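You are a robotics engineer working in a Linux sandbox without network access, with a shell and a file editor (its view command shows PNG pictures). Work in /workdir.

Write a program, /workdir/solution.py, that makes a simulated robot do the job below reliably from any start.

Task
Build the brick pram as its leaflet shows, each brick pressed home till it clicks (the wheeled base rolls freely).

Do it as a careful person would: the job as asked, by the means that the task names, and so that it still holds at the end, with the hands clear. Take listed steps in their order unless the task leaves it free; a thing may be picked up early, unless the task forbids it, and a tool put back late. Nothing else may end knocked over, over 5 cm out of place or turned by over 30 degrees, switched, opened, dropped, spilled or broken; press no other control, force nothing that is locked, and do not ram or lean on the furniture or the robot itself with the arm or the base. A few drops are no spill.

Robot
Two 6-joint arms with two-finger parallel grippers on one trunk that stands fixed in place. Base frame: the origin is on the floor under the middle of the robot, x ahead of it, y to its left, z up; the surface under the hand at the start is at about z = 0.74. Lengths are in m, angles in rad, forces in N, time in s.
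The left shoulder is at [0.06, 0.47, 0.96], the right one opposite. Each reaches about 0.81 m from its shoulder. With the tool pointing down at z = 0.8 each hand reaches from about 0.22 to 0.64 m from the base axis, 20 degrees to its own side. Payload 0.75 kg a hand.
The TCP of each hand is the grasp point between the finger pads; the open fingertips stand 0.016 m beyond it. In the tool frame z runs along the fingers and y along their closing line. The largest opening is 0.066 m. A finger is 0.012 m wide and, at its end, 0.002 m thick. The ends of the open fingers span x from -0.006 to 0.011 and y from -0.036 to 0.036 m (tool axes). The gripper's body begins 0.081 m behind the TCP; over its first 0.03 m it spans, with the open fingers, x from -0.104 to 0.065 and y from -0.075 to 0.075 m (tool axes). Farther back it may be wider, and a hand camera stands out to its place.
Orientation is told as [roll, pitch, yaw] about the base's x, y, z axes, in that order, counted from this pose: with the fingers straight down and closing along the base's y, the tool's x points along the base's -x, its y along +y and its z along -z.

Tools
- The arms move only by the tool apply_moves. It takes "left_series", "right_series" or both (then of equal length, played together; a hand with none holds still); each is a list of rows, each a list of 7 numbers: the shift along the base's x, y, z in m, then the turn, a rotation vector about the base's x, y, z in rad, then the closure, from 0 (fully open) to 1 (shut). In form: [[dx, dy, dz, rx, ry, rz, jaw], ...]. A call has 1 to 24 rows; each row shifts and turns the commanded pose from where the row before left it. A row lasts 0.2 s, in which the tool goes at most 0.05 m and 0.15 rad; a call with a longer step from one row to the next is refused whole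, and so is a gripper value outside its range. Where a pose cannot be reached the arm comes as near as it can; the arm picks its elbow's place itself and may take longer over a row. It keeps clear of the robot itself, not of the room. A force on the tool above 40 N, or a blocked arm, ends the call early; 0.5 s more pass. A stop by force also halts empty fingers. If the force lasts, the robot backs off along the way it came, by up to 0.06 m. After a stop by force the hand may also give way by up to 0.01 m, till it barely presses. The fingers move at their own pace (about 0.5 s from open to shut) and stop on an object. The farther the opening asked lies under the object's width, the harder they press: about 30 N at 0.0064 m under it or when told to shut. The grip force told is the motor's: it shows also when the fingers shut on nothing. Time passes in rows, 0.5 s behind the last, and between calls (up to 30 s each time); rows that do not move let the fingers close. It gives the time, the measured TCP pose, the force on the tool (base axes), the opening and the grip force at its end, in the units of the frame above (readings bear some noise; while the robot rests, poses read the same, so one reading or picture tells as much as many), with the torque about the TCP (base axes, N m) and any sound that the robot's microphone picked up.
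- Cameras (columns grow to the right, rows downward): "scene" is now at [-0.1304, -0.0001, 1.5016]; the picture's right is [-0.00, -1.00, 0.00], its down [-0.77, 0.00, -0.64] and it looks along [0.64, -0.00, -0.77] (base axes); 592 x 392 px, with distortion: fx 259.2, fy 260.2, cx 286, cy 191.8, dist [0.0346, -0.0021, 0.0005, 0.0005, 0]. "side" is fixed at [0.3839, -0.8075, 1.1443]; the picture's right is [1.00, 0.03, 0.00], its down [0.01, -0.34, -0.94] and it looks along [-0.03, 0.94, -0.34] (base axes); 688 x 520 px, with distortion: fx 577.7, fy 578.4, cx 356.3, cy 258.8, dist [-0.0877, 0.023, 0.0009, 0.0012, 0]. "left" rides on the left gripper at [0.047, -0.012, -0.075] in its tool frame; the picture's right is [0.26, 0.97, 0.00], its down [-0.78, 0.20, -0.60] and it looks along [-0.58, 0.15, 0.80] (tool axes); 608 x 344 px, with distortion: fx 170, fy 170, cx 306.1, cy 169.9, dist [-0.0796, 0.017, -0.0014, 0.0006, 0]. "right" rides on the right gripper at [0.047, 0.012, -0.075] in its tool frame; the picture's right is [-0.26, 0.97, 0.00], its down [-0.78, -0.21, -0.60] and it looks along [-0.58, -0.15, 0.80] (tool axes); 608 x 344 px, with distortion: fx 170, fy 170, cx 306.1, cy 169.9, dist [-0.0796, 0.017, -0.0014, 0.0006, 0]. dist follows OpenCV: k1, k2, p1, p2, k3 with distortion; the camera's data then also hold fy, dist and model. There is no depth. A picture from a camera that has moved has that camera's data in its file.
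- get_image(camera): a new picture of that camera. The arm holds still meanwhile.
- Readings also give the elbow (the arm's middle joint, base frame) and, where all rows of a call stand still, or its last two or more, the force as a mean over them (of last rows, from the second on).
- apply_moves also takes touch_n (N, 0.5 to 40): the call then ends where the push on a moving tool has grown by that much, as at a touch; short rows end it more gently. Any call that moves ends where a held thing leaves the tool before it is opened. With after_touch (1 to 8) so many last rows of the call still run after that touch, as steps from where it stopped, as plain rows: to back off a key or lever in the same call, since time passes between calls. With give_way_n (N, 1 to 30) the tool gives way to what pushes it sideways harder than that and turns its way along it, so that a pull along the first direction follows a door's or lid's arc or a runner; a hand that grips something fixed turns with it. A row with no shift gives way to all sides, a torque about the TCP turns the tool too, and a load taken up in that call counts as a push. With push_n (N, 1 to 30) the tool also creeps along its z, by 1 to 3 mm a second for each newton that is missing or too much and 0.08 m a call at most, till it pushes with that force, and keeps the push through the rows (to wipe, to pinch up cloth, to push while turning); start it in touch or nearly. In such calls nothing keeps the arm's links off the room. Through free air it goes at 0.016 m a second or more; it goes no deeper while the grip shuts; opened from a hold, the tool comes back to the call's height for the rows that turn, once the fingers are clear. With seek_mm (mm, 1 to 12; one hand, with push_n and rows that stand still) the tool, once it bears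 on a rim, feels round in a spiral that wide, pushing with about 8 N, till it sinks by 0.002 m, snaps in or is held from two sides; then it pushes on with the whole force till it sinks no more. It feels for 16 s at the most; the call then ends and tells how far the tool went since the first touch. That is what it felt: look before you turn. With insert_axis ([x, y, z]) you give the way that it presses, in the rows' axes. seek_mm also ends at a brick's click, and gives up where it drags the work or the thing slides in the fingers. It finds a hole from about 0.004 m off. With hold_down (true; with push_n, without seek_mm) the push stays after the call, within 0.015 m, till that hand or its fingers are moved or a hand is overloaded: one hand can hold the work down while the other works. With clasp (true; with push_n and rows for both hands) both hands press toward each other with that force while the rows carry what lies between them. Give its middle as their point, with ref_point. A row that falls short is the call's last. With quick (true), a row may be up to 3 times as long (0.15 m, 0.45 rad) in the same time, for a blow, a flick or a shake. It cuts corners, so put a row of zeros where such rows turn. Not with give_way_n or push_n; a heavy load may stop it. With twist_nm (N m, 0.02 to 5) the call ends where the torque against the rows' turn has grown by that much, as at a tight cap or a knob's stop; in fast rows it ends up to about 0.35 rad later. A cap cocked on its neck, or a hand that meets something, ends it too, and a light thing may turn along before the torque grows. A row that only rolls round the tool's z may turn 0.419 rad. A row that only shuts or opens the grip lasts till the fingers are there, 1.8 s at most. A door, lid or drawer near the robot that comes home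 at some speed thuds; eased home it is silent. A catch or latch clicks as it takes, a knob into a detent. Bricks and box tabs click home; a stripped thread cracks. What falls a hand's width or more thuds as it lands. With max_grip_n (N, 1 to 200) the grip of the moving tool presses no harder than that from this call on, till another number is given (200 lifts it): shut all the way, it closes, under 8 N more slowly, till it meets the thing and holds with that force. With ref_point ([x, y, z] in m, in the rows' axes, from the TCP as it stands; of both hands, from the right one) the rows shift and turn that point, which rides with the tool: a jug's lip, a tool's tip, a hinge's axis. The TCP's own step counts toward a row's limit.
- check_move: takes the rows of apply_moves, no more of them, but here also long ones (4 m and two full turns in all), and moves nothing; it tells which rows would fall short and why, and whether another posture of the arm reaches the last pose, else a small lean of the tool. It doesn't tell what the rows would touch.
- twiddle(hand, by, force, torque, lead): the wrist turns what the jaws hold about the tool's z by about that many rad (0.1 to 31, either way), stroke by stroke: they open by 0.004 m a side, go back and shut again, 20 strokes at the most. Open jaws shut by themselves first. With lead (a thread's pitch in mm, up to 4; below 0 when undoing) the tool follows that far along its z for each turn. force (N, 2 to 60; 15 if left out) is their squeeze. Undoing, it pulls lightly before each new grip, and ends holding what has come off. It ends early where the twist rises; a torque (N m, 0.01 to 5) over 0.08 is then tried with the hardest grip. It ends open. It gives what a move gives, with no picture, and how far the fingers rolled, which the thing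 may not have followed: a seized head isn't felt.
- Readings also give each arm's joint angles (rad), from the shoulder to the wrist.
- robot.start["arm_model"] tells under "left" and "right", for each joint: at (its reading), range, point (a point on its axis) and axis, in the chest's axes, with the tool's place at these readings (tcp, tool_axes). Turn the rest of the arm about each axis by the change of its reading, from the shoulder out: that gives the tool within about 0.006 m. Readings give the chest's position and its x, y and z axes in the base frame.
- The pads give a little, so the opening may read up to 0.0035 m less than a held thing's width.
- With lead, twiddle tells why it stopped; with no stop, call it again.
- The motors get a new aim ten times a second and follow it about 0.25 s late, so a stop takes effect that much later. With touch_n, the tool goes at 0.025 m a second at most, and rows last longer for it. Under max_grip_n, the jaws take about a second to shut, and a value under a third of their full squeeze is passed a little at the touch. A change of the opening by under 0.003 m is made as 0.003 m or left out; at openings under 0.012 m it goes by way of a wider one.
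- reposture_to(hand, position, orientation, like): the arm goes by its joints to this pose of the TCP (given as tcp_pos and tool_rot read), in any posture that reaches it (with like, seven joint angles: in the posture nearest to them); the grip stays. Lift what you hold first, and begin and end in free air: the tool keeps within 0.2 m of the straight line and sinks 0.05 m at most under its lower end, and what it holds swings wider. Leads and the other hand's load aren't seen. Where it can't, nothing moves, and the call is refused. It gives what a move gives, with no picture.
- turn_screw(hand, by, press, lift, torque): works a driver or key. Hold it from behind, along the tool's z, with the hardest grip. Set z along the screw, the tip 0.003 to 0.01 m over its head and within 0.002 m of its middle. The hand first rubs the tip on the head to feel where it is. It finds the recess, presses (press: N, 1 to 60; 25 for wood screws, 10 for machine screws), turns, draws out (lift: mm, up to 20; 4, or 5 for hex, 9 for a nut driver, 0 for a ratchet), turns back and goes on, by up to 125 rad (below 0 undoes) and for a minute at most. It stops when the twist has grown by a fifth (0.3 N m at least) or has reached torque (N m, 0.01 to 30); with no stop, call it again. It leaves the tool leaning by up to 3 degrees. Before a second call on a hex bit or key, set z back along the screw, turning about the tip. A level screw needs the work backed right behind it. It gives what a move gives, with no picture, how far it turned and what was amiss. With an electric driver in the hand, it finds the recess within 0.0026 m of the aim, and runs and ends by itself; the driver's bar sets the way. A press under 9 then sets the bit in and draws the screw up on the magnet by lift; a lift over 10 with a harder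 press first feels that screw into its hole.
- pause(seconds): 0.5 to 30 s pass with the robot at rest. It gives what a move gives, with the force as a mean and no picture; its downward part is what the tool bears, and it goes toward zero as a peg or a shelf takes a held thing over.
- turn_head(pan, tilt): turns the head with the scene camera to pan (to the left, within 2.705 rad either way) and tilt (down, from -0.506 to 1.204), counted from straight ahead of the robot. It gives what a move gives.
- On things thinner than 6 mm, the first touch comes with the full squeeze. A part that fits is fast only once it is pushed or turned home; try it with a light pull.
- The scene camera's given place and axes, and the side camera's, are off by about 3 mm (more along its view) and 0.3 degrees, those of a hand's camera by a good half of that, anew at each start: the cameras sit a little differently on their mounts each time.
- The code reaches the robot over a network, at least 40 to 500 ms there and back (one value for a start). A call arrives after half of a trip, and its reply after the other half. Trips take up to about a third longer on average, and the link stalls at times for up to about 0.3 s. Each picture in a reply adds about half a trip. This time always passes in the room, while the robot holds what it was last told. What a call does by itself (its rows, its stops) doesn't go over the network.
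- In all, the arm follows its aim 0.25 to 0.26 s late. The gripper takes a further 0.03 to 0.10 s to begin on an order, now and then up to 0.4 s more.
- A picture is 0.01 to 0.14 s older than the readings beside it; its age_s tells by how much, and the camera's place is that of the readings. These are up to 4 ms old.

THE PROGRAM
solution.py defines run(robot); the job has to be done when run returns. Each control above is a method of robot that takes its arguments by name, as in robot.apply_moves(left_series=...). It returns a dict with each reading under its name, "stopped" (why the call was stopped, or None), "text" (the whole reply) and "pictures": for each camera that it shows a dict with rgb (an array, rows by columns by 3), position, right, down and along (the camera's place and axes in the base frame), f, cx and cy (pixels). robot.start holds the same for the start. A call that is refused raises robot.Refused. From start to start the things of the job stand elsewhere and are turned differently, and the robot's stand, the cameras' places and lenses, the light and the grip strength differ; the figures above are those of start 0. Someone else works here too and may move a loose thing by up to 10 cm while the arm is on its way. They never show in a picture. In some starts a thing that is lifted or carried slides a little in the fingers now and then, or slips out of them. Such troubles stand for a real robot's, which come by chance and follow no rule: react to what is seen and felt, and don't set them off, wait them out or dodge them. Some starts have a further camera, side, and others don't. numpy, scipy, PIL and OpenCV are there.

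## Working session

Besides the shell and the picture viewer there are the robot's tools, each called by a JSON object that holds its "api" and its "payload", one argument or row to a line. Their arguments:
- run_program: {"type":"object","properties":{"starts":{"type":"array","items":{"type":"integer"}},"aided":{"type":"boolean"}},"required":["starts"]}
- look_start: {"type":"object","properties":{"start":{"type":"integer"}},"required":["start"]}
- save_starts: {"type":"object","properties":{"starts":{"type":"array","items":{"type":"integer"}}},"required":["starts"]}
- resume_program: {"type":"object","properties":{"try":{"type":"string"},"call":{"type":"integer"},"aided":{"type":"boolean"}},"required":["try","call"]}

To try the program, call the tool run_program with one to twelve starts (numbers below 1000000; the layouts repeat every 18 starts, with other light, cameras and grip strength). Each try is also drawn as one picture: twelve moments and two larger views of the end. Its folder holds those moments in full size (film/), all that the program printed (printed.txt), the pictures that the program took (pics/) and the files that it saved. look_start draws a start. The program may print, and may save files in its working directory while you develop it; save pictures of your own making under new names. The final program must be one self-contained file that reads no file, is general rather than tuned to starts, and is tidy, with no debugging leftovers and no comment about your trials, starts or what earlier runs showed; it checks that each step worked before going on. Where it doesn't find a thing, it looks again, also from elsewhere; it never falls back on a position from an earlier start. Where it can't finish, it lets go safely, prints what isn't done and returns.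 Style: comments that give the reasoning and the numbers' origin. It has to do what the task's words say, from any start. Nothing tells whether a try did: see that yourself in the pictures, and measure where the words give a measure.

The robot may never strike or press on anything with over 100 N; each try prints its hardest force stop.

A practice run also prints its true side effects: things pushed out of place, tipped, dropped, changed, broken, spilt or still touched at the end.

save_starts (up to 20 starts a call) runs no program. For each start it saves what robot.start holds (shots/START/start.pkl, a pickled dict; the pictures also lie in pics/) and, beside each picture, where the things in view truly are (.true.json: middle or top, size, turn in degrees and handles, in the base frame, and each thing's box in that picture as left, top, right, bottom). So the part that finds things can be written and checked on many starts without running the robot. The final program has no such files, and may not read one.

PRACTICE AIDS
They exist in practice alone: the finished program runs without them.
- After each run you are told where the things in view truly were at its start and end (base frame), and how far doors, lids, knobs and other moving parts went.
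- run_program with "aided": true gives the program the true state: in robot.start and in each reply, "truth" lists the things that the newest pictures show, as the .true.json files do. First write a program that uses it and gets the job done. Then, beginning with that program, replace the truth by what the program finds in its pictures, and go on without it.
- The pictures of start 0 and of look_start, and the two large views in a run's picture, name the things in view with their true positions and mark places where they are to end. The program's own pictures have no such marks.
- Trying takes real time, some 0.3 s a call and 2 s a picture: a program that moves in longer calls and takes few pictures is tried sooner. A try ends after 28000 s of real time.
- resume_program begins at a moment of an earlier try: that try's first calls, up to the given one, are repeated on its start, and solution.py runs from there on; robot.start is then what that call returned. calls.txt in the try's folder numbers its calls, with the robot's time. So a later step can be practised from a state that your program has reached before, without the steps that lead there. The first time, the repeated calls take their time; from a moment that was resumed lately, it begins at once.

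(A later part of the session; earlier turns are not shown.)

```bash
cd /workdir; ls; wc -l src/*.py; diff -r src src_041 && echo same
```

```text
__pycache__
build.sh
mkdev.sh
pics
pram.py
runs
shots
solution.py
src
src_036
src_038
src_041
start0
tmp
    92 src/a_head.py
   286 src/b_shapes.py
   276 src/c_vision.py
   184 src/d_survey.py
   268 src/e_arm.py
   117 src/f_hand.py
   327 src/g_plan.py
   587 src/h_skills.py
   114 src/i_main.py
  2251 total
same
```

```bash
cd /workdir; cat src/h_skills.py
```

```text
# ---------------------------------------------------------------------------------------------
# Picking up and putting down
# ---------------------------------------------------------------------------------------------

CARRY_HEIGHT = 0.04     # over the loose bricks, yet so low that one that slips stays near


def tolerance(x, y, z, *angles):
    """From millimetres and degrees."""
    return np.r_[np.array([x, y, z]) * MM, np.array(angles) * DEG]


def find_again(view, shapes, T, radii=(0.035,)):
    """The pose of a known thing, with one of these shapes, within a few centimetres of T."""
    fits, yaws = [], np.arange(-15, 16, 5) * DEG
    for shape in shapes:
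        for guess in [spot(view, shape, T, yaws, radius).pose for radius in radii] + [T]:
            seen = locate(view, shape, guess, spread(6 * MM, 4 * DEG))
            fits.append((support(view, shape, seen), seen))
    found, seen = max(fits, key=lambda fit: (fit[0] - 0.3).sum())
    if found.mean() < 0.4:
        raise Setback("it is not where it was")
    return seen


def identify(view, item, kinds, level, slant):
    """From afar, bricks of one colour look alike and a fallen one like an upright one.  From
    close by, the colour suggests what lies there and the edges decide, as gloss can wash a
    colour out.  Gives the kind, its pose as seen and the level pose that it was sought from."""
    foot, guesses = pose(p=(*item.middle()[:2], level)), []
    for kind in dict.fromkeys(kinds):
        for rest in rests(kind):
            span = 360 // len(symmetries(kind)) if abs(rest[2, 2]) > 0.9 else 360
            for first in range(0, span, 90):
                yaws = np.arange(first, min(span, first + 90), 15) * DEG
                guesses.append((kind, spot(view, SHAPES[kind], foot @ rest, yaws, 0.03)))
    least = max(0.6 * max(sighting.score for _, sighting in guesses), 20)
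    guesses = [(kind, spot(view, SHAPES[kind], rough.pose, np.arange(-9, 10, 3) * DEG, 0.006).pose)
               for kind, rough in guesses if rough.score > least]
    shifts = [0] if guesses else [0, -0.012, 0.012]
    guesses += [(item.kind, moved(item.pose, (x, y, 0))) for x in shifts for y in shifts]
    fits = []
    for kind, guess in guesses:
        try:
            seen = locate(view, SHAPES[kind], guess, spread(6 * MM, slant))
            found = support(view, SHAPES[kind], seen)
            colour = spot(view, SHAPES[kind], seen, [0], MM)
        except Setback:
            continue
        if found.mean() > 0.6 - 0.25 * min(colour.fill + 0.4, 0):
            likely = 1 if guess[2, 2] > 0.9 else 0.4       # few bricks have fallen over
            fits.append((likely * (found - 0.6).sum() + 0.02 * colour.score, kind, seen, guess))
    return max(fits, key=lambda fit: fit[0])[1:] if fits else None


class Approach:
    """Guides the empty hand to the planned grip on a thing."""

    def __init__(self, table, plan, shape, T):
        self.table, self.hand, self.grip = table, plan.hand, plan.grip
        self.shape, self.pose, self.up = shape, T, T[2, :3]
        # A brick on the board's edge or loose on the pram may lie aslant, and then tells nothing
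        # of where down is.
        sides = [table.inside_board(corner) for corner in apply(T, shape.corners())]
        self.riding = plan.item is not table.pram and plan.item.riding
        self.level = (min(sides) > 3 * MM or max(sides) < -3 * MM) and not self.riding
        # A level frame between the fingertips: x toward the camera, y along the closing line.
        self.tips = pose(turn(Y * -self.grip.tilt) @ np.diag([1, -1, -1]), TIP)

    def goal(self, height=0.0):
        return self.pose @ self.grip.tool @ self.tips @ pose(p=Z * height)

    def go(self, height, pace=0.012):
        self.hand.travel(self.goal(height) @ inverse(self.tips), pace=pace)

    def sight(self, height, again=True):
        """For Hand.line_up.  The thing may have been nudged sideways, but it lies as it did."""
        if again:
            view, guess = self.hand.look(), levelled(self.pose, self.up)
            seen = locate(view, self.shape, guess, spread(2.5 * MM, 2.5 * DEG))
            self.pose = self.hand.register(seen, guess, level=False, axes=Z)
            if support(view, self.shape, self.pose).mean() < 0.4:
                raise Setback("it is no longer where it was")
        return self.goal(height), self.tips

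    def come_near(self):
        """Goes to 3 cm over the thing."""
        hand = self.hand
        if hand.closure:
            hand.open_to(FULL_OPENING)
        near = self.goal(self.grip.entry + 0.03) @ inverse(self.tips)
        path = [moved(near, Z * 0.05), near]
        if hand.stretch(path[0]) > 0.595:
            path[0][:3, 3] -= 0.03 * unit(hand.kinematics.wrist(near) * (1, 1, 0))
        hand.travel(*path)

    def settle(self):
        """Goes to just over the studs."""
        above = self.grip.entry + STUD_HEIGHT + 4 * MM
        self.go(above)
        self.sight(above)
        if not self.hand.line_up(lambda again: self.sight(above, again), 0,
                                 tolerance(2.3, 1.7, 2.3, 2, 2.3, 2.3), 4):
            raise Setback("the hand does not settle over it")


class Pickup(Approach):
    """Takes a loose brick or the pram."""

    def __init__(self, table, plan):
        self.item, self.is_pram = plan.item, plan.item is table.pram
        thing = (table.pram, table.pram_pose) if self.is_pram else (plan.item.shape, plan.item.pose)
        super().__init__(table, plan, *thing)

    def run(self):
        hand, grip = self.hand, self.grip
        self.table.rider = None     # if this fails, the pram has to be reviewed anew
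        self.come_near()
        known = self.is_pram or self.item.inspected
        seen = find_again(hand.look(), [self.shape], self.pose) if known else self.inspect()
        self.pose = hand.register(seen, self.pose, self.level)
        self.up = self.pose[2, :3]
        self.settle()
        if grip.opening < FULL_OPENING:
            hand.open_to(grip.opening)
        else:
            self.thread()
        self.go(0, pace=0.004)
        self.sight(0)
        depth = 0.65 if grip.entry < 6 * MM else 1.1
        if not hand.line_up(lambda again: self.sight(0, again), 0,
                            tolerance(1.6, 2.3, depth, 2, 2.3, 3), 4):
            raise Setback("the fingers do not get down beside it")
        miss, _ = hand.miss(self.goal(), self.tips)
        hand.open_to(0)
        if abs(hand.width + MM - grip.width) > 3 * MM:      # the pads give by about 1 mm
            raise Setback("the fingers did not close on it")
        # The pads have centred it and set it square to their closing line.
        hand.held = nudged(self.tips, -miss * (1, 0, 1, 0, 1, 0)) @ inverse(self.tips) \
            @ inverse(grip.tool)
        hand.docked = self.riding

    def inspect(self):
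        """Looks whether the brick is what and where the survey took it to be, if need be from a
        second place, where the gloss lies elsewhere.  Gives its pose."""
        hand, item = self.hand, self.item
        kinds = [slot.kind for slot in self.table.missing() if slot.kind.colour == item.kind.colour]
        for aside in (0, 0.03):
            if aside:
                hand.travel(moved(hand.tool, unit(hand.tool[:3, 0] * (1, 1, 0)) * aside))
            fit = identify(hand.look(), item, kinds, self.table.level(item.middle()),
                           (4 if self.level else 7) * DEG)
            if fit:
                break
        else:
            self.table.phantoms.append(item)
            raise Setback("it is not where it was")
        kind, seen, resting = fit
        seen, resting = min(((seen @ same, resting @ same) for same in symmetries(kind)),
                            key=lambda pair: -np.trace(pair[0][:3, :3].T @ item.pose[:3, :3]))
        as_planned = kind == item.kind and np.linalg.norm(offset(item.pose, seen)[3:]) < 30 * DEG
        found = Item(kind, resting, inspected=True)
        found.pose = moved(resting, (item.middle() - found.middle()) * (1, 1, 0))
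        self.table.items[self.table.items.index(item)] = self.item = found
        if not as_planned:
            raise Setback(f"from close by it is a {kind.name} that lies otherwise")
        self.pose = found.pose
        return seen

    def thread(self):
        """Across four studs the open fingers have only 1.2 mm to spare on each side."""
        inside, drop = self.grip.entry - 2 * MM, 6 * MM
        for _ in range(6):
            self.hand.line_up(lambda again: self.sight(inside, again), drop,
                              tolerance(1.6, 0.45, 1.2, 1, 2, 1.4), 4)
            miss, _ = self.hand.miss(self.goal(inside), self.tips)
            self.hand.sink(self.goal(), self.tips, miss[2] + 1.5 * MM)
            miss, _ = self.hand.miss(*self.sight(inside))
            if miss[2] < 0.8 * MM and abs(miss[1]) < 1.8 * MM:
                return
            self.go(inside + drop)
            self.sight(inside)
        raise Setback("the fingers do not get over its ends")


def check_hold(hand, grip):
    if hand.width < grip.width - 4 * MM:
        hand.held = None
        raise Setback("it slipped out of the fingers")


def let_go(hand, opening):
    hand.ease()
    hand.open_to(opening)
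    hand.held, hand.docked = None, False
    hand.rise(0.03)


def lift_off(hand):
    """Raises what has been gripped to the height for carrying, or off the pram."""
    hand.rise(max(BOARD_Z + CARRY_HEIGHT + 0.012 - hand.tool[2, 3], 0.025))
    hand.docked = False


def lower(hand, grip):
    """Lowers the held thing till it stands, by feel, as that height is known only roughly."""
    for _ in range(20):
        check_hold(hand, grip)
        height = hand.tool[2, 3]
        hand.travel(moved(hand.tool, Z * -4 * MM), pace=0.003)
        if hand.tool[2, 3] > height - 1.3 * MM:
            break


def put_down(hand, grip, goal):
    lift_off(hand)
    tool = goal @ inverse(hand.held)
    here = hand.tool
    height = max(here[2, 3], tool[2, 3] + CARRY_HEIGHT)
    hand.travel(moved(here, Z * (height - here[2, 3])), moved(tool, Z * (height - tool[2, 3])),
                pace=0.025)
    hand.travel(moved(tool, Z * 10 * MM), pace=0.012)
    lower(hand, grip)
    let_go(hand, grip.opening)


# ---------------------------------------------------------------------------------------------
# Fitting a brick
# ---------------------------------------------------------------------------------------------

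# Studs enter a brick only within about 0.65 mm of the right place; it then drops by 0.9 mm.
CATCH, DROP = 0.65 * MM, 0.9 * MM
LANDING = 0.55 * MM     # the scatter of a brick's place as it is set down
ERRORS = np.linspace(-1.5, 1.5, 61) * MM    # that the camera may make along the pram


def catches(error):
    """The chance that the studs catch a brick that is so far off."""
    return 0.8 * np.exp(-(error / CATCH) ** 4)


def bell(value, width):
    return np.exp(-0.5 * (value / width) ** 2)


class Fitting:
    """Takes the held brick to its slot and presses it home."""

    def __init__(self, table, plan):
        self.table, self.hand, self.grip, self.slot = table, plan.hand, plan.grip, plan.slot
        self.shape, self.gripped = SHAPES[plan.slot.kind], plan.hand.held
        self.pram_pose, self.pram_support = table.pram_pose, 0.7
        # Turns the brick's frame so that it has the pram's axes when the brick is in place.
        self.square = pose(plan.goal[:3, :3].T @ table.pram_pose[:3, :3])
        # The camera's error, as measured on bricks that had gone home: it is larger when it looks
        # along the pram, and the edge of a neighbour draws that of the brick.
        self.likelihoods = bell(ERRORS - (0.5 * MM if self.slot.berth[0] else 0),
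                                (0.4 if self.slot.closing[1] else 0.3) * MM)
        self.clicks, self.pops = plan.hand.clicks, plan.hand.pops
        # The brick is set down on the side away from any neighbour and slid across the pram, by
        # this much more than the camera says.
        self.side = np.sign(self.slot.pose[1, 3]) or 1
        self.doubt = (1.8 if self.slot.slim else 1.0) * MM
        # Heights are seen up to 1.3 mm off, so they are judged against those seen on the studs.
        self.heights, self.hand_on_studs = [], plan.hand.read_pose[2, 3]

    @property
    def on_studs(self):
        return np.median(self.heights or [STUD_HEIGHT])

    def seat(self, height=0.0):
        return self.pram_pose @ pose(p=self.slot.pose[:3, 3] + Z * height)

    def carried(self):
        return self.hand.held @ self.square

    def gap(self):
        return offset(self.seat(), self.hand.tool @ self.carried())

    def clicked(self):
        return self.hand.clicks > self.clicks

    def sunk(self):
        gap = self.gap()
        return np.linalg.norm(gap[:2]) < 2.5 * MM \
            and -2.5 * MM < gap[2] < max(STUD_HEIGHT / 2, self.on_studs - 2.6 * MM)

    def see_brick(self, view):
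        """Each fit starts from the pose in which the brick was gripped, or the small errors of
        fit upon fit would add up.  A brick that has slid in the fingers is sought afresh."""
        hand, shape = self.hand, self.shape
        view.screens = [(self.table.pram, self.pram_pose, 0)]
        guess = hand.tool @ self.gripped
        seen = locate(view, shape, guess, spread(1.5 * MM, 2.5 * DEG))
        if np.linalg.norm(offset(guess, seen)[:3]) > 2.5 * MM \
                or support(view, shape, seen).mean() < 0.5:
            seen = max(seen, locate(view, shape, seen, spread(4 * MM, 6 * DEG)),
                       key=lambda T: support(view, shape, T).mean())
            self.gripped = inverse(hand.tool) @ seen
        hand.held = inverse(hand.tool) @ seen
        view.screens = [(shape, seen, 0.7 * MM)]
        return seen

    def look(self):
        """Measures brick and pram.  Gives whether the pram stands on its four wheels, as a brick
        that touches it may tip it or lift it, or None if it is not found then."""
        hand, pram = self.hand, self.table.pram
        check_hold(hand, self.grip)
        try:
            view = hand.look()
            self.see_brick(view)
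            seen = locate(view, pram, self.pram_pose, spread(2.5 * MM, 2 * DEG))
            if support(view, pram, seen).mean() < 0.85 * self.pram_support:
                seen = find_again(view, [pram], self.table.pram_pose, (0.03, 0.07))
            self.pram_support = max(support(view, pram, seen).mean(), 0.6)
        except Setback:
            if hand.docked:
                return None
            raise
        self.table.pram_pose = levelled(seen)
        self.table.pram_pose[2, 3] = BOARD_Z + DECK_HEIGHT
        self.pram_pose = seen if hand.docked else hand.register(seen, self.table.pram_pose, axes=Z)
        return self.pram_pose[2, 2] > np.cos(3 * DEG)

    def run(self):
        self.table.doubtful = self.slot
        if self.hand.docked and not self.lift():    # it was gripped on the pram, and is stuck
            return self.finish()
        self.come_near()
        self.come_down()
        for _ in range(14):
            if self.table.wheel_margin() < WHEEL_MARGIN \
                    or self.hand.stretch(self.hand.tool) > LONGEST_STRETCH + 0.008:
                raise Setback("the pram has rolled too far")
            if not self.line_up():
                continue
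            if self.touch() and self.slide() and self.press():
                return self.leave()
            if not self.lift():
                return self.finish()
        raise Misfit("the brick does not go onto its studs")

    def come_near(self):
        """Carries the brick low as far as it can, then over the pram, and finds that."""
        hand, pram = self.hand, self.table.pram
        lift_off(hand)
        check_hold(hand, self.grip)
        self.see_brick(hand.look())
        height = max(pram.corners()[:, 2].max() - self.slot.pose[2, 3], 0) + 24 * MM
        over = self.seat(height) @ inverse(self.carried())
        away = (hand.tool[:3, 3] - over[:3, 3]) * (1, 1, 0)
        path = [moved(over, unit(away) * min(0.1, np.linalg.norm(away))), over]
        if np.linalg.norm(away) > 0.18:
            path.insert(0, moved(over, unit(away) * 0.16 + Z * (hand.tool[2, 3] - over[2, 3])))
        hand.travel(*path, pace=0.03)
        check_hold(hand, self.grip)
        view = hand.look()
        view.blind = np.maximum(view.blind, view.silhouette(self.shape, self.see_brick(view)))
        self.pram_pose = hand.register(find_again(view, [pram], self.pram_pose), self.pram_pose)

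    def sight(self, place):
        """For Hand.line_up, toward a place that is given from the seat."""
        def sight(again):
            if again:
                self.look()
            return nudged(self.seat(), place), self.carried()
        return sight

    def come_down(self):
        """To just over the neighbours, then past them to just over the studs."""
        berth = self.slot.berth
        for height, aside in ((BRICK + 11 * MM if berth.any() else 17 * MM, 2.1 * MM),
                              (10 * MM, 0.9 * MM)):
            place = np.r_[berth * (aside + self.doubt), height, 0, 0, 0]
            self.hand.travel(nudged(self.seat(), place) @ inverse(self.carried()), pace=0.008)
            self.look()
            if not self.hand.line_up(self.sight(place), 0, tolerance(1.4, 1.4, 3, 1.7, 1.7, 2), 4):
                raise Setback("the brick does not settle over its place")

    def waist(self):
        """How the brick moves over the pram as the waist turns."""
        return self.hand.response(self.seat(), self.carried())[:, WAIST]

    def swing(self):
        """The turn of the waist that takes a brick 3 mm toward the neighbour that guides it.  The
        pram rolls back from it, and that leaves the brick two seams off, which the studs catch."""
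        return 3 * MM / self.waist()[0] if self.slot.abuts else 0.0

    def line_up(self):
        """Along x the brick has to be right before it touches, since the pram then rolls along
        with it; the aim is the place with the best chance after the tries so far."""
        slot, waist = self.slot, self.waist()
        ahead = ERRORS[np.argmax(bell(ERRORS[:, None] - ERRORS, LANDING) @ self.likelihoods)]
        aside = self.side * (self.doubt + 0.9 * MM)
        # Its top leans away from a neighbour that it slides toward, so as not to meet it early.
        place = np.array([ahead, aside, STUD_HEIGHT, -slot.berth[1] * 1.5 * DEG, 0,
                          aside * waist[5] / waist[1]])
        # A turn may put the outermost studs off by 0.25 mm sideways and by 0.35 mm in height.
        span = (slot.extent - 0.99) * PITCH / 2
        limits = tolerance(0.45, 0.9, 1.5, 1, 1, 5)
        limits[3:] = np.minimum(limits[3:], MM * np.r_[0.35 / span[::-1], 0.25 / span.max()])
        if slot.abuts:
            place -= self.swing() * waist
            place[0], place[4], limits[0] = -0.8 * MM, 0.5 * DEG, 0.8 * MM
        return self.hand.line_up(self.sight(place), 3.4 * MM, limits, 4)

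    def set_down(self, swing=0.0):
        """Lowers the brick till it bears lightly.  Gives whether the pram stays level."""
        hand, load = self.hand, 2 if self.slot.overhangs else 2.5
        clearance = max(0, hand.read_pose[2, 3] - self.hand_on_studs)
        hand.docked, self.clicks = True, hand.clicks
        hand.sink(self.seat(), self.carried(), clearance - 0.8 * MM, swing)
        hand.bear(load)
        return self.look()

    def touch(self):
        """Gives whether the brick has come to rest on its studs, with a chance to be caught."""
        self.hand_on_studs = self.hand.read_pose[2, 3] - (self.gap()[2] - self.on_studs)
        level, gap = self.set_down(self.swing()), self.gap()
        if level and gap[2] < -3 * MM:
            self.hand.docked = False
            raise Misfit("there is nothing under the brick")
        if gap[2] > STUD_HEIGHT + 1.8 * MM:     # it rests on a neighbour
            self.likelihoods *= 1 - catches(gap[0] - ERRORS)
            return False
        chance = catches(gap[0] - ERRORS) @ self.likelihoods / self.likelihoods.sum()
        return level and (chance > 0.1 or gap[2] < self.on_studs - DROP
                          or self.slot.abuts and gap[0] > 0)

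    def slide(self):
        """Slides the brick across the studs, which the waist does at a constant height.  Gives
        whether it dropped in or stuck there."""
        hand, side, waist = self.hand, self.side, self.waist()[1]
        first = gap = self.gap()
        if self.heights and abs(gap[1]) < self.doubt and gap[2] < self.on_studs - DROP:
            return True
        edge = hand.edges()[int(side * waist > 0), WAIST]
        slack, strain = (hand.angles - hand.aim)[WAIST] + edge, 0.0
        # The arm bends by 3 or 4 mm before a brick begins to slide.
        while strain < 6 * MM and side * gap[1] > 0.2 * MM - self.doubt:
            if abs(gap[1]) > self.doubt or strain > 0:
                self.heights.append(gap[2])
            step = np.clip(side * gap[1] + self.doubt, MM, 1.8 * MM)
            hand.urge(WAIST, slack - side * step / waist)
            if not self.look():
                return False
            last, gap = gap, self.gap()
            slack, strain = 0, strain + step - side * (last[1] - gap[1])
            if abs(gap[1]) < self.doubt and gap[2] < first[2] - 0.6 * DROP:
                return True
        if abs(gap[1]) < self.doubt and strain >= 6 * MM:
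            return True
        self.likelihoods *= 1 - catches((first[0] + gap[0]) / 2 - ERRORS)
        return False

    def lift(self):
        """Raises the brick a little.  Gives whether it came free; if the studs have entered, the
        pram comes along."""
        hand = self.hand
        start = max(hand.read_pose[2, 3], self.hand_on_studs - 2 * MM)
        hand.move([hand.slack_aim(1)], pace=0.012)
        for wanted in (2 * MM, 4 * MM, 6 * MM, 8 * MM):
            for _ in range(12):
                if hand.read_pose[2, 3] < start + wanted:
                    hand.urge(SHOULDER, -0.004)
            level, gap = self.look(), self.gap()
            if level and gap[2] > self.on_studs + 1.8 * MM or np.abs(gap[:2]).max() > PITCH / 2:
                hand.docked = False
                return True
            if wanted > 5 * MM and gap[2] < self.on_studs:
                break
        if level is None:       # a pram that hung on the brick would have stayed in view
            hand.docked = False
            raise Setback("the pram has rolled away")
        return False

    def press(self):
        """Presses harder step by step till the click, short of the robot's stop at 40 N; a stud
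        takes up to 4.5 N.  Gives whether the brick went down.  The long bricks of the handle are
        only pressed so far that they stay on."""
        hand, start, slot = self.hand, self.hand.read_pose, self.slot
        if slot.tips_pram:
            hand.push(start, 3.3)
            return self.look() and -2.5 * MM < self.gap()[2] < self.on_studs - 0.7 * DROP
        hardest = min(40, 12 + 4.5 * slot.studs)
        for load in (3, 5.5) if slot.overhangs else np.linspace(4 + slot.studs, hardest, 6):
            if hand.push(start, load) or not self.look() or hand.force > 33 \
                    or self.sunk() and self.clicked():
                break
        return self.sunk()

    def finish(self):
        """Presses a brick that is stuck on its studs."""
        self.set_down()
        if np.linalg.norm(self.gap()[:2]) < 2.5 * MM:
            self.press()
        self.leave()

    def leave(self):
        """The brick is left for review if no click was heard, as happens between two calls, or
        if anything was heard coming loose."""
        hand, grip = self.hand, self.grip
        sunk = self.sunk()
        # Beside the pink plate the fingertips stand between studs and have little room.
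        let_go(hand, grip.width + 3.5 * MM if self.slot.kind == PINK_PLATE else grip.opening)
        if sunk and self.clicked() and hand.pops == self.pops and not self.slot.tips_pram:
            self.table.fill(self.slot)


class Review(Approach):
    """Looks after a brick that may have been left on the pram without a click.  If it is in its
    slot, the fingertips press it home from above, where they cannot slip along it."""

    def __init__(self, table, plan):
        self.slot = plan.slot
        super().__init__(table, plan, table.pram_shapes()[1], table.pram_pose)

    def find_brick(self):
        """The brick's pose in its slot's frame, or None if it is not near there."""
        table, kind, view = self.table, self.slot.kind, self.hand.look()
        self.pose = self.hand.register(find_again(view, table.pram_shapes(), self.pose), self.pose)
        view.pose = self.hand.tool @ self.hand.mount
        seat = self.pose @ self.slot.pose

        def explains(brick):
            """The bricks beneath have like edges, so the pram must look more like one with it."""
            view.screens = []
            shapes = pram_shape(table.built, (kind, inverse(self.pose) @ brick)), table.pram
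            with_it, without = ((support(view, shape, self.pose) - 0.6).sum() for shape in shapes)
            view.screens = [(table.pram, self.pose, 0)]
            return with_it > without and support(view, SHAPES[kind], brick).mean() > 0.55

        view.screens = [(table.pram, self.pose, 0)]
        brick = locate(view, SHAPES[kind], moved(seat, Z * 2 * MM),
                       tolerance(0.5, 0.5, 2.5, 1, 1, 1))
        if offset(seat, brick)[2] > -2 * MM and explains(brick):
            return inverse(seat) @ brick
        fit = identify(view, Item(kind, moved(seat, Z * 2 * MM)), [kind], seat[2, 3] + STUD_HEIGHT,
                       4 * DEG)
        return inverse(seat) @ fit[1] if fit and explains(fit[1]) else None

    def in_slot(self, brick):
        return brick is not None and brick[2, 2] > np.cos(8 * DEG) \
            and np.linalg.norm(brick[:2, 3]) < 1.5 * MM

    def run(self):
        table, hand = self.table, self.hand
        self.come_near()
        brick, clicks, pops = self.find_brick(), hand.clicks, hand.pops
        if self.in_slot(brick):
            self.press()
            brick = self.find_brick()
        # A brick whose click went unheard is flush and stays silent now.  A round one is seen up
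        # to 1.6 mm too high, but cannot have stopped half way.
        flush = STUD_HEIGHT / (1.8 if hand.clicks > clicks or self.slot.studs == 1 else 2.5)
        if brick is None:
            table.doubtful = None
        elif not self.in_slot(brick) or brick[2, 3] > flush:
            table.rider = self.slot.pose @ brick
        elif hand.pops == pops:
            table.fill(self.slot)

    def press(self):
        """The last push on a big brick is quick enough to get past the robot's stop at 40 N, and
        ends at 50 N.  The handle gets every push, as a click there may be a lower brick's."""
        hand, slot = self.hand, self.slot
        hand.open_to(self.grip.width)
        self.settle()
        limits = tolerance(1.2, 1, 1.5, 0.45, 2.3, 1.5) if slot.tips_pram \
            else tolerance(0.8, 0.9, 1.5, 2.3, 2.3, 3)
        if not hand.line_up(lambda again: self.sight(0, again), 7 * MM, limits, 5):
            raise Setback("the fingertips do not settle over it")
        hand.sink(self.goal(), self.tips, 3 * MM)
        hand.bear(2 if slot.overhangs else 3)
        start, clicks = hand.read_pose, hand.clicks
        forces = (10, 17, 24, 30, 50)[:1 + slot.studs // 2]
        if slot.overhangs:
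            forces = (4, 6.5, 8.5, 14, 20, 27)[:2 + slot.studs]
        for force in forces:
            if hand.push(start, force, 0.003 if force < 40 else 0.012) \
                    or hand.clicks > clicks and not slot.overhangs:
                break
        hand.ease()
        hand.rise(0.03)
        hand.open_to(FULL_OPENING)
```

```bash
cd /workdir; cat src/a_head.py src/b_shapes.py
```

```text
"""Builds the brick pram of the leaflet, brick by brick, in the leaflet's order.

For each brick the scene camera surveys the table, an arm and a grip are chosen that suit both
the brick and its place, and the hand camera guides the pick and the setting down.  The arms are
too soft to be trusted to a millimetre, so all fine work goes by the pose of the held brick
against the pram, both measured in one picture.  Then the brick is pressed till it clicks.

Units are m, rad and N.  Poses are 4 x 4 matrices, small changes of pose are 6-vectors (shift,
rotation vector).
"""
import itertools
from collections import namedtuple

import cv2
import numpy as np
from scipy.ndimage import gaussian_filter1d
from scipy.optimize import linear_sum_assignment
from scipy.spatial import ConvexHull, KDTree
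from scipy.spatial.transform import Rotation

MM = 0.001
DEG = np.pi / 180
X, Y, Z = np.eye(3)


class Setback(Exception):
    """A step did not work out; the robot tidies up, looks again and plans anew."""


class Misfit(Setback):
    """A setback that may be due to the brick beneath."""


# ---------------------------------------------------------------------------------------------
# Poses
# ---------------------------------------------------------------------------------------------

def turn(vector):
    return cv2.Rodrigues(np.asarray(vector, float))[0]


def rotvec(R):
    return Rotation.from_matrix(R).as_rotvec()


def pose(R=np.eye(3), p=(0, 0, 0)):
    T = np.eye(4)
    T[:3, :3], T[:3, 3] = R, p
    return T


def inverse(T):
    return pose(T[:3, :3].T, -T[:3, :3].T @ T[:3, 3])


def apply(T, points):
    return points @ T[:3, :3].T + T[:3, 3]


def nudged(T, change):
    """T after a change that is given in its own axes."""
    return T @ pose(turn(change[3:]), change[:3])


def offset(A, B):
    """The change that takes A to B, in A's axes."""
    D = inverse(A) @ B
    return np.r_[D[:3, 3], rotvec(D[:3, :3])]


def moved(T, shift=(0, 0, 0), yaw=0.0):
    """T shifted along the base's axes and turned about the vertical through its origin."""
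    return pose(turn(Z * yaw) @ T[:3, :3], T[:3, 3] + shift)


def levelled(T, up=Z):
    """T tilted so that its direction up is vertical."""
    return pose(turn(np.cross(T[:3, :3] @ up, Z)) @ T[:3, :3], T[:3, 3])


def spread(shift, angle):
    return np.array([shift] * 3 + [angle] * 3)


def unit(v):
    return v / np.linalg.norm(v)


def ramp(value, low, high):
    return np.clip((value - low) / (high - low), 0, 1)


# ---------------------------------------------------------------------------------------------
# The bricks and the leaflet.  All sizes were measured on the set, in close pictures.
# A brick's frame lies in the middle of its underside, x across it and y along it.  The pram's
# frame lies in the middle of the base's deck, x from the hood to the handle.
# ---------------------------------------------------------------------------------------------

PITCH, BRICK, PLATE = 16 * MM, 19.2 * MM, 6.4 * MM
SEAM = 0.26 * MM                        # a brick's side stands this far inside the stud grid
STUD_RADIUS, STUD_BORE, STUD_HEIGHT = 4.69 * MM, 2.56 * MM, 4.13 * MM
ROUND_RADIUS, SLOPE_LIP = 7.62 * MM, 6.2 * MM
DECK_HEIGHT, DECK_THICKNESS = 32 * MM, 9.96 * MM
WHEEL_AT = np.array([32.9, 33.9, -17.9]) * MM       # middle of a wheel's inner face
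WHEEL_RADIUS, WHEEL_WIDTH = 13.7 * MM, 12.2 * MM

Kind = namedtuple("Kind", "name colour across along height form")
BASE = Kind("wheeled base", "dark", 6, 4, DECK_THICKNESS, "base")
WHITE_2X4 = Kind("white 2x4", "white", 2, 4, BRICK, "box")
BLUE_2X4 = Kind("blue 2x4", "blue", 2, 4, BRICK, "box")
PINK_PLATE = Kind("pink 2x2 plate", "pink", 2, 2, PLATE, "box")
WHITE_2X2 = Kind("white 2x2", "white", 2, 2, BRICK, "box")
BLUE_1X4 = Kind("blue 1x4", "blue", 1, 4, BRICK, "box")
RED_2X4 = Kind("red 2x4", "red", 2, 4, BRICK, "box")
RED_SLOPE = Kind("red slope", "red", 2, 4, BRICK, "slope")
YELLOW_ROUND = Kind("yellow round", "yellow", 1, 1, BRICK, "round")
YELLOW_1X4 = Kind("yellow 1x4", "yellow", 1, 4, BRICK, "box")
BLACK_PLATE = Kind("black 1x4 plate", "dark", 1, 4, PLATE, "box")


class Slot:
    """A brick's place on the pram.

    row, column: of its middle, in studs from the hood's right corner; layer: bricks under it.
    closing: the pram's axis along which the fingers close, so that they miss the neighbours.
    berth: the side (x, y) to keep to on the way down, away from those neighbours.
    abuts: the neighbour toward the handle is tall enough to guide the brick.
    studs: how many enter it, if not all that could.
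    """

    def __init__(self, step, kind, row, column, layer, yaw, closing, berth=(0, 0), abuts=False,
                 studs=None):
        self.step, self.kind, self.closing, self.berth = step, kind, closing, np.array(berth)
        self.abuts, self.studs = abuts, studs or kind.across * kind.along
        self.pose = pose(turn(Z * yaw * DEG),
                         ((row - 2.5) * PITCH, (column - 1.5) * PITCH, layer * BRICK))
        self.extent = np.abs(self.pose[:2, :2]) @ (kind.across, kind.along)     # in studs
        # A brick that is one stud wide between the fingers shows little of how it leans there.
        self.slim = self.extent @ (1 - closing[:2]) < 1.5
        # The handle stands beyond the rear axle, where a push of 11 N tips the pram.  That is
        # enough for one stud, but for more the hood has to be held down.
        self.overhangs = self.pose[0, 3] > WHEEL_AT[0]
        self.tips_pram = self.overhangs and self.studs > 1

    def __str__(self):
        return f"{self.kind.name} of step {self.step}"


# The leaflet; its step 1 is the bare base.  The slots of one line may be filled in either order.
# A step is built from the handle's end, so no brick goes down between two others, and a hand
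# that leans toward the robot leans away from the neighbour.  Where there is room the fingers
# close along x: then the pram cannot tip about the pads.
LEAFLET = [
    [Slot(2, BLUE_2X4, 4.5, 1.5, 0, 0, X)],
    [Slot(2, WHITE_2X4, 2.5, 1.5, 0, 0, Y, (-1, 0), abuts=True)],
    [Slot(2, BLUE_2X4, 0.5, 1.5, 0, 0, Y, (-1, 0), abuts=True)],
    [Slot(3, PINK_PLATE, 4.5, 1.5, 1, 0, X)],
    [Slot(3, WHITE_2X2, 2.5, 1.5, 1, 0, Y, (-1, 0))],
    [Slot(4, BLUE_1X4, 3.5, 0, 1, 90, X, (0, -1)), Slot(4, BLUE_1X4, 3.5, 3, 1, 90, X, (0, 1))],
    [Slot(5, RED_2X4, 0.5, 1.5, 1, 0, Y, (-1, 0), abuts=True)],
    [Slot(6, RED_2X4, 0.5, 1.5, 2, 0, X)],
    [Slot(7, RED_SLOPE, 0.5, 1.5, 3, 180, Y)],
    [Slot(8, YELLOW_ROUND, 5, 0, 2, 0, X), Slot(8, YELLOW_ROUND, 5, 3, 2, 0, X)],
    [Slot(9, YELLOW_1X4, 5, 1.5, 3, 0, X, studs=2)],
    [Slot(10, BLACK_PLATE, 5, 1.5, 4, 0, X)],
]
HOOD_STUD = np.array([-1.5 * PITCH, 0, 4 * BRICK + STUD_HEIGHT])    # amid the slope's stud tops

LINE, STUD_RIM, STUD_HOLE, CURVE = range(4)         # sorts of edge


def half_size(kind):
    if kind.form == "round":
        return np.array([ROUND_RADIUS, ROUND_RADIUS, kind.height / 2])
    return np.array([kind.across * PITCH / 2 - SEAM, kind.along * PITCH / 2 - SEAM,
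                     kind.height / 2])


class Shape:
    """Bricks as prisms and cylinders: their edges, what they hide and the room they take."""

    def __init__(self, parts=()):
        self.lines = []         # (end, end)
        self.prisms = []        # the planes of each, pointing outward
        self.cylinders = []     # (foot, axis, radius, length, is a stud)
        self.patches = []       # (colour, corners) of each convex piece
        studs = [stud for kind, T in parts for stud in self._add(kind, T)]
        if studs:
            feet, axes = np.array(studs).transpose(1, 0, 2)
            bare = self.distance(feet + axes * STUD_HEIGHT / 2) > 0
            self.cylinders += [(foot, axis, STUD_RADIUS, STUD_HEIGHT, True)
                               for foot, axis in zip(feet[bare], axes[bare])]

    def _add(self, kind, T):
        """Adds a part's body and gives its studs."""
        a, b, _ = half_size(kind)
        h = kind.height
        if kind.form == "base":
            for side in itertools.product((-1, 1), (-1, 1), (1,)):
                self._add_cylinder(kind.colour, apply(T, WHEEL_AT * side), T[:3, 1] * side[1],
                                   WHEEL_RADIUS, WHEEL_WIDTH)
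            T = T @ pose(p=-Z * h)
        if kind.form == "round":
            self._add_cylinder(kind.colour, T[:3, 3], T[:3, 2], a, h)
        else:
            top = [(a, SLOPE_LIP), (0, h)] if kind.form == "slope" else [(a, h)]
            profile = [(-a, 0), (a, 0), *top, (-a, h)]
            near, far = (apply(T, np.array([(x, y, z) for x, z in profile])) for y in (-b, b))
            for i in range(len(profile)):
                self.lines += [(near[i - 1], near[i]), (far[i - 1], far[i]), (near[i], far[i])]
            corners = np.vstack([near, far])
            self.prisms.append(np.unique(ConvexHull(corners).equations.round(7), axis=0))
            self.patches.append((kind.colour, corners))
        rows = np.arange(1 if kind.form == "slope" else kind.across) - (kind.across - 1) / 2
        columns = np.arange(kind.along) - (kind.along - 1) / 2
        return [(apply(T, np.array([i * PITCH, j * PITCH, h])), T[:3, 2])
                for i in rows for j in columns]

    def _add_cylinder(self, colour, foot, axis, radius, length):
        self.cylinders.append((foot, axis, radius, length, False))
        u = unit(np.cross(axis, X + 2 * Y + 3 * Z))
        angles = np.arange(12)[:, None] * 30 * DEG
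        rim = foot + radius * (np.cos(angles) * u + np.sin(angles) * np.cross(axis, u))
        self.patches.append((colour, np.vstack([rim, rim + axis * length])))

    def _cylinder_arrays(self):
        return [np.array([c[i] for c in self.cylinders]) for i in range(4)]

    def corners(self):
        return np.vstack([corners for _, corners in self.patches])

    def distance(self, points):
        """How far each point is outside the shape at least; below 0 inside."""
        gaps = [(points @ planes[:, :3].T + planes[:, 3]).max(1) for planes in self.prisms]
        if self.cylinders:
            foot, axis, radius, length = self._cylinder_arrays()
            arm = points[:, None] - foot
            along = (arm * axis).sum(2)
            across = np.sqrt(np.maximum((arm * arm).sum(2) - along ** 2, 0))
            gaps.append(np.maximum(across - radius, np.maximum(-along, along - length)).min(1))
        return np.min(gaps, axis=0)

    def hides(self, eye, points, margin=0.0):
        """Which points the shape covers, grown by margin.  It counts as a hair smaller, to spare
        its own edges."""
        hair, start = 0.05 * MM - margin, 0.3 * MM
        ray = eye - points
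        ray /= np.linalg.norm(ray, axis=1)[:, None]
        hidden = np.zeros(len(points), bool)
        for planes in self.prisms:
            slope = ray @ planes[:, :3].T + 1e-9
            t = -(points @ planes[:, :3].T + planes[:, 3] + hair) / slope
            enter = np.maximum(np.where(slope < 0, t, -1).max(1), start)
            hidden |= np.where(slope > 0, t, 1).min(1) > enter
        if self.cylinders:
            foot, axis, radius, length = self._cylinder_arrays()
            arm = points[:, None] - foot
            along, slope = (arm * axis).sum(2), ray @ axis.T + 1e-9
            a = 1 - slope ** 2 + 1e-8
            b = np.einsum("nkj,nj->nk", arm, ray) - along * slope
            c = (arm * arm).sum(2) - along ** 2 - (radius - hair - 0.05 * MM) ** 2
            root = np.sqrt(np.maximum(b * b - a * c, 0))
            ends = np.sort([(hair - along) / slope, (length - hair - along) / slope], axis=0)
            enter = np.maximum(np.maximum((-b - root) / a, ends[0]), start)
            hidden |= (np.minimum((-b + root) / a, ends[1]) > enter).any(1)
        return hidden

    def edges(self, eye, spacing):
        """Points on the edges seen from eye: place, tangent, number of their stretch, sort."""
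        pieces = []

        def add(points, tangents, sort, per_stretch):
            n = len(points)
            first = pieces[-1][2][-1] + 1 if pieces else 0
            stretch = first + np.arange(n) * max(1, round(n / per_stretch)) // n
            pieces.append((points, np.broadcast_to(tangents, (n, 3)), stretch, np.full(n, sort)))

        def add_line(a, b, sort):
            n = max(1, int(np.linalg.norm(b - a) / spacing) - 1)
            add(a + (b - a) * np.arange(1, n + 1)[:, None] / (n + 1), unit(b - a), sort, 6)

        def add_ring(middle, u, v, radius, sort, per_stretch):
            n = max(10, int(2 * np.pi * radius / spacing))
            angles = (np.arange(n)[:, None] + 0.5) * 2 * np.pi / n
            cos, sin = np.cos(angles), np.sin(angles)
            add(middle + radius * (cos * u + sin * v), cos * v - sin * u, sort, per_stretch)

        for a, b in self.lines:
            add_line(a, b, LINE)
        for foot, axis, radius, length, is_stud in self.cylinders:
            sideways = eye - foot - axis * (axis @ (eye - foot))
            u, ratio = unit(sideways), radius / np.linalg.norm(sideways)
            v, top = np.cross(axis, u), foot + axis * length
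            if is_stud:
                add_ring(top, u, v, radius, STUD_RIM, 99)
                add_ring(top, u, v, STUD_BORE, STUD_HOLE, 99)
                continue
            add_ring(foot, u, v, radius, CURVE, 4)
            add_ring(top, u, v, radius, CURVE, 4)
            for side in (-1, 1) if ratio < 1 else ():
                flank = radius * (u * ratio + side * v * np.sqrt(1 - ratio ** 2))
                add_line(foot + flank, top + flank, CURVE)
        points, tangents, stretches, sorts = map(np.concatenate, zip(*pieces))
        seen = ~self.hides(eye, points)
        return points[seen], tangents[seen], stretches[seen], sorts[seen]


SHAPES = {slot.kind: Shape([(slot.kind, np.eye(4))]) for line in LEAFLET for slot in line}


def pram_shape(slots, *others):
    return Shape([(BASE, np.eye(4)), *((slot.kind, slot.pose) for slot in slots), *others])


def symmetries(kind):
    """The turns about its z after which a brick looks the same (a round one: some of them)."""
    count = {"slope": 1, "round": 12}.get(kind.form, 4 if kind.across == kind.along else 2)
    return [pose(turn(Z * 2 * np.pi * i / count)) for i in range(count)]


def rests(kind):
    """The ways a brick can lie, the upright one first, with its middle over the origin."""
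    turns = [0 * X, -90 * Y, 180 * X]
    if kind.form != "round" and kind.along > kind.across:
        turns += [90 * X, -90 * X] if kind.form == "slope" else [90 * X]
    poses = []
    for vector in turns:
        R = turn(vector * DEG)
        on_studs = STUD_HEIGHT if R[2, 2] < -0.5 else 0
        height = np.abs(R[2]) @ half_size(kind) + on_studs
        poses.append(pose(R, Z * height - R[:, 2] * kind.height / 2))
    return poses


# ---------------------------------------------------------------------------------------------
# The gripper, in the tool's frame.  The task gives the body's size; the fingers were measured
# in the hand cameras' pictures at several openings.
# ---------------------------------------------------------------------------------------------

FULL_OPENING = 66 * MM
TIP = np.array([3.5, 0, 15.7]) * MM     # midway between the fingertips
TIP_HALF_WIDTH, TIP_THICKNESS = 4.8 * MM, 2.2 * MM
TOOL_DOWN = np.diag([-1.0, 1.0, -1.0])  # the tool's axes at roll = pitch = yaw = 0


def finger_section(opening, side, height):
    """The corners of a finger, which is a wedge, at a height over its tip: the camera's side
    inside and outside, then the far side inside and outside."""
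    inner, outer = opening / 2 + 0.1 * height, opening / 2 + TIP_THICKNESS + 0.42 * height
    near, far = TIP[0] + TIP_HALF_WIDTH + 0.2 * height, TIP[0] - TIP_HALF_WIDTH - 0.36 * height
    return np.array([(x, side * y, TIP[2] - height) for x in (near, far) for y in (inner, outer)])


def finger_knuckle(opening, side):
    """The corners of the bulge at the finger's root, next to the camera."""
    return np.array([(x * MM, side * (opening / 2 + y * MM), z * MM) for y in (3.5, 27)
                     for x, z in ((19, -40), (28, -44), (33, -52), (33, -64), (-28, -58))])


def finger_outline(opening):
    """The three edges of each fingertip that stand out against the table."""
    shape = Shape()
    for side in (-1, 1):
        tip, up = finger_section(opening, side, 0), finger_section(opening, side, 27 * MM)
        shape.lines += [(tip[0], tip[2]), (tip[1], up[1]), (tip[2], up[2])]
    return shape


def gripper_points(opening):
    points = []
    for side, height in itertools.product((-1, 1), (0, 3, 6, 10, 15, 21, 28, 36, 46, 58, 72)):
        corners = finger_section(opening, side, height * MM)
        points += [corners[:2] + t * (corners[2:] - corners[:2]) for t in (0, 0.25, 0.5, 0.75, 1)]
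    for xs, z in (((-45, -20, 0, 20, 45, 65), -81), ((-104, -85, -65), -109)):
        points.append(np.array([(x, y, z) for x in xs for y in range(-75, 76, 25)]) * MM)
    return np.vstack(points)
```

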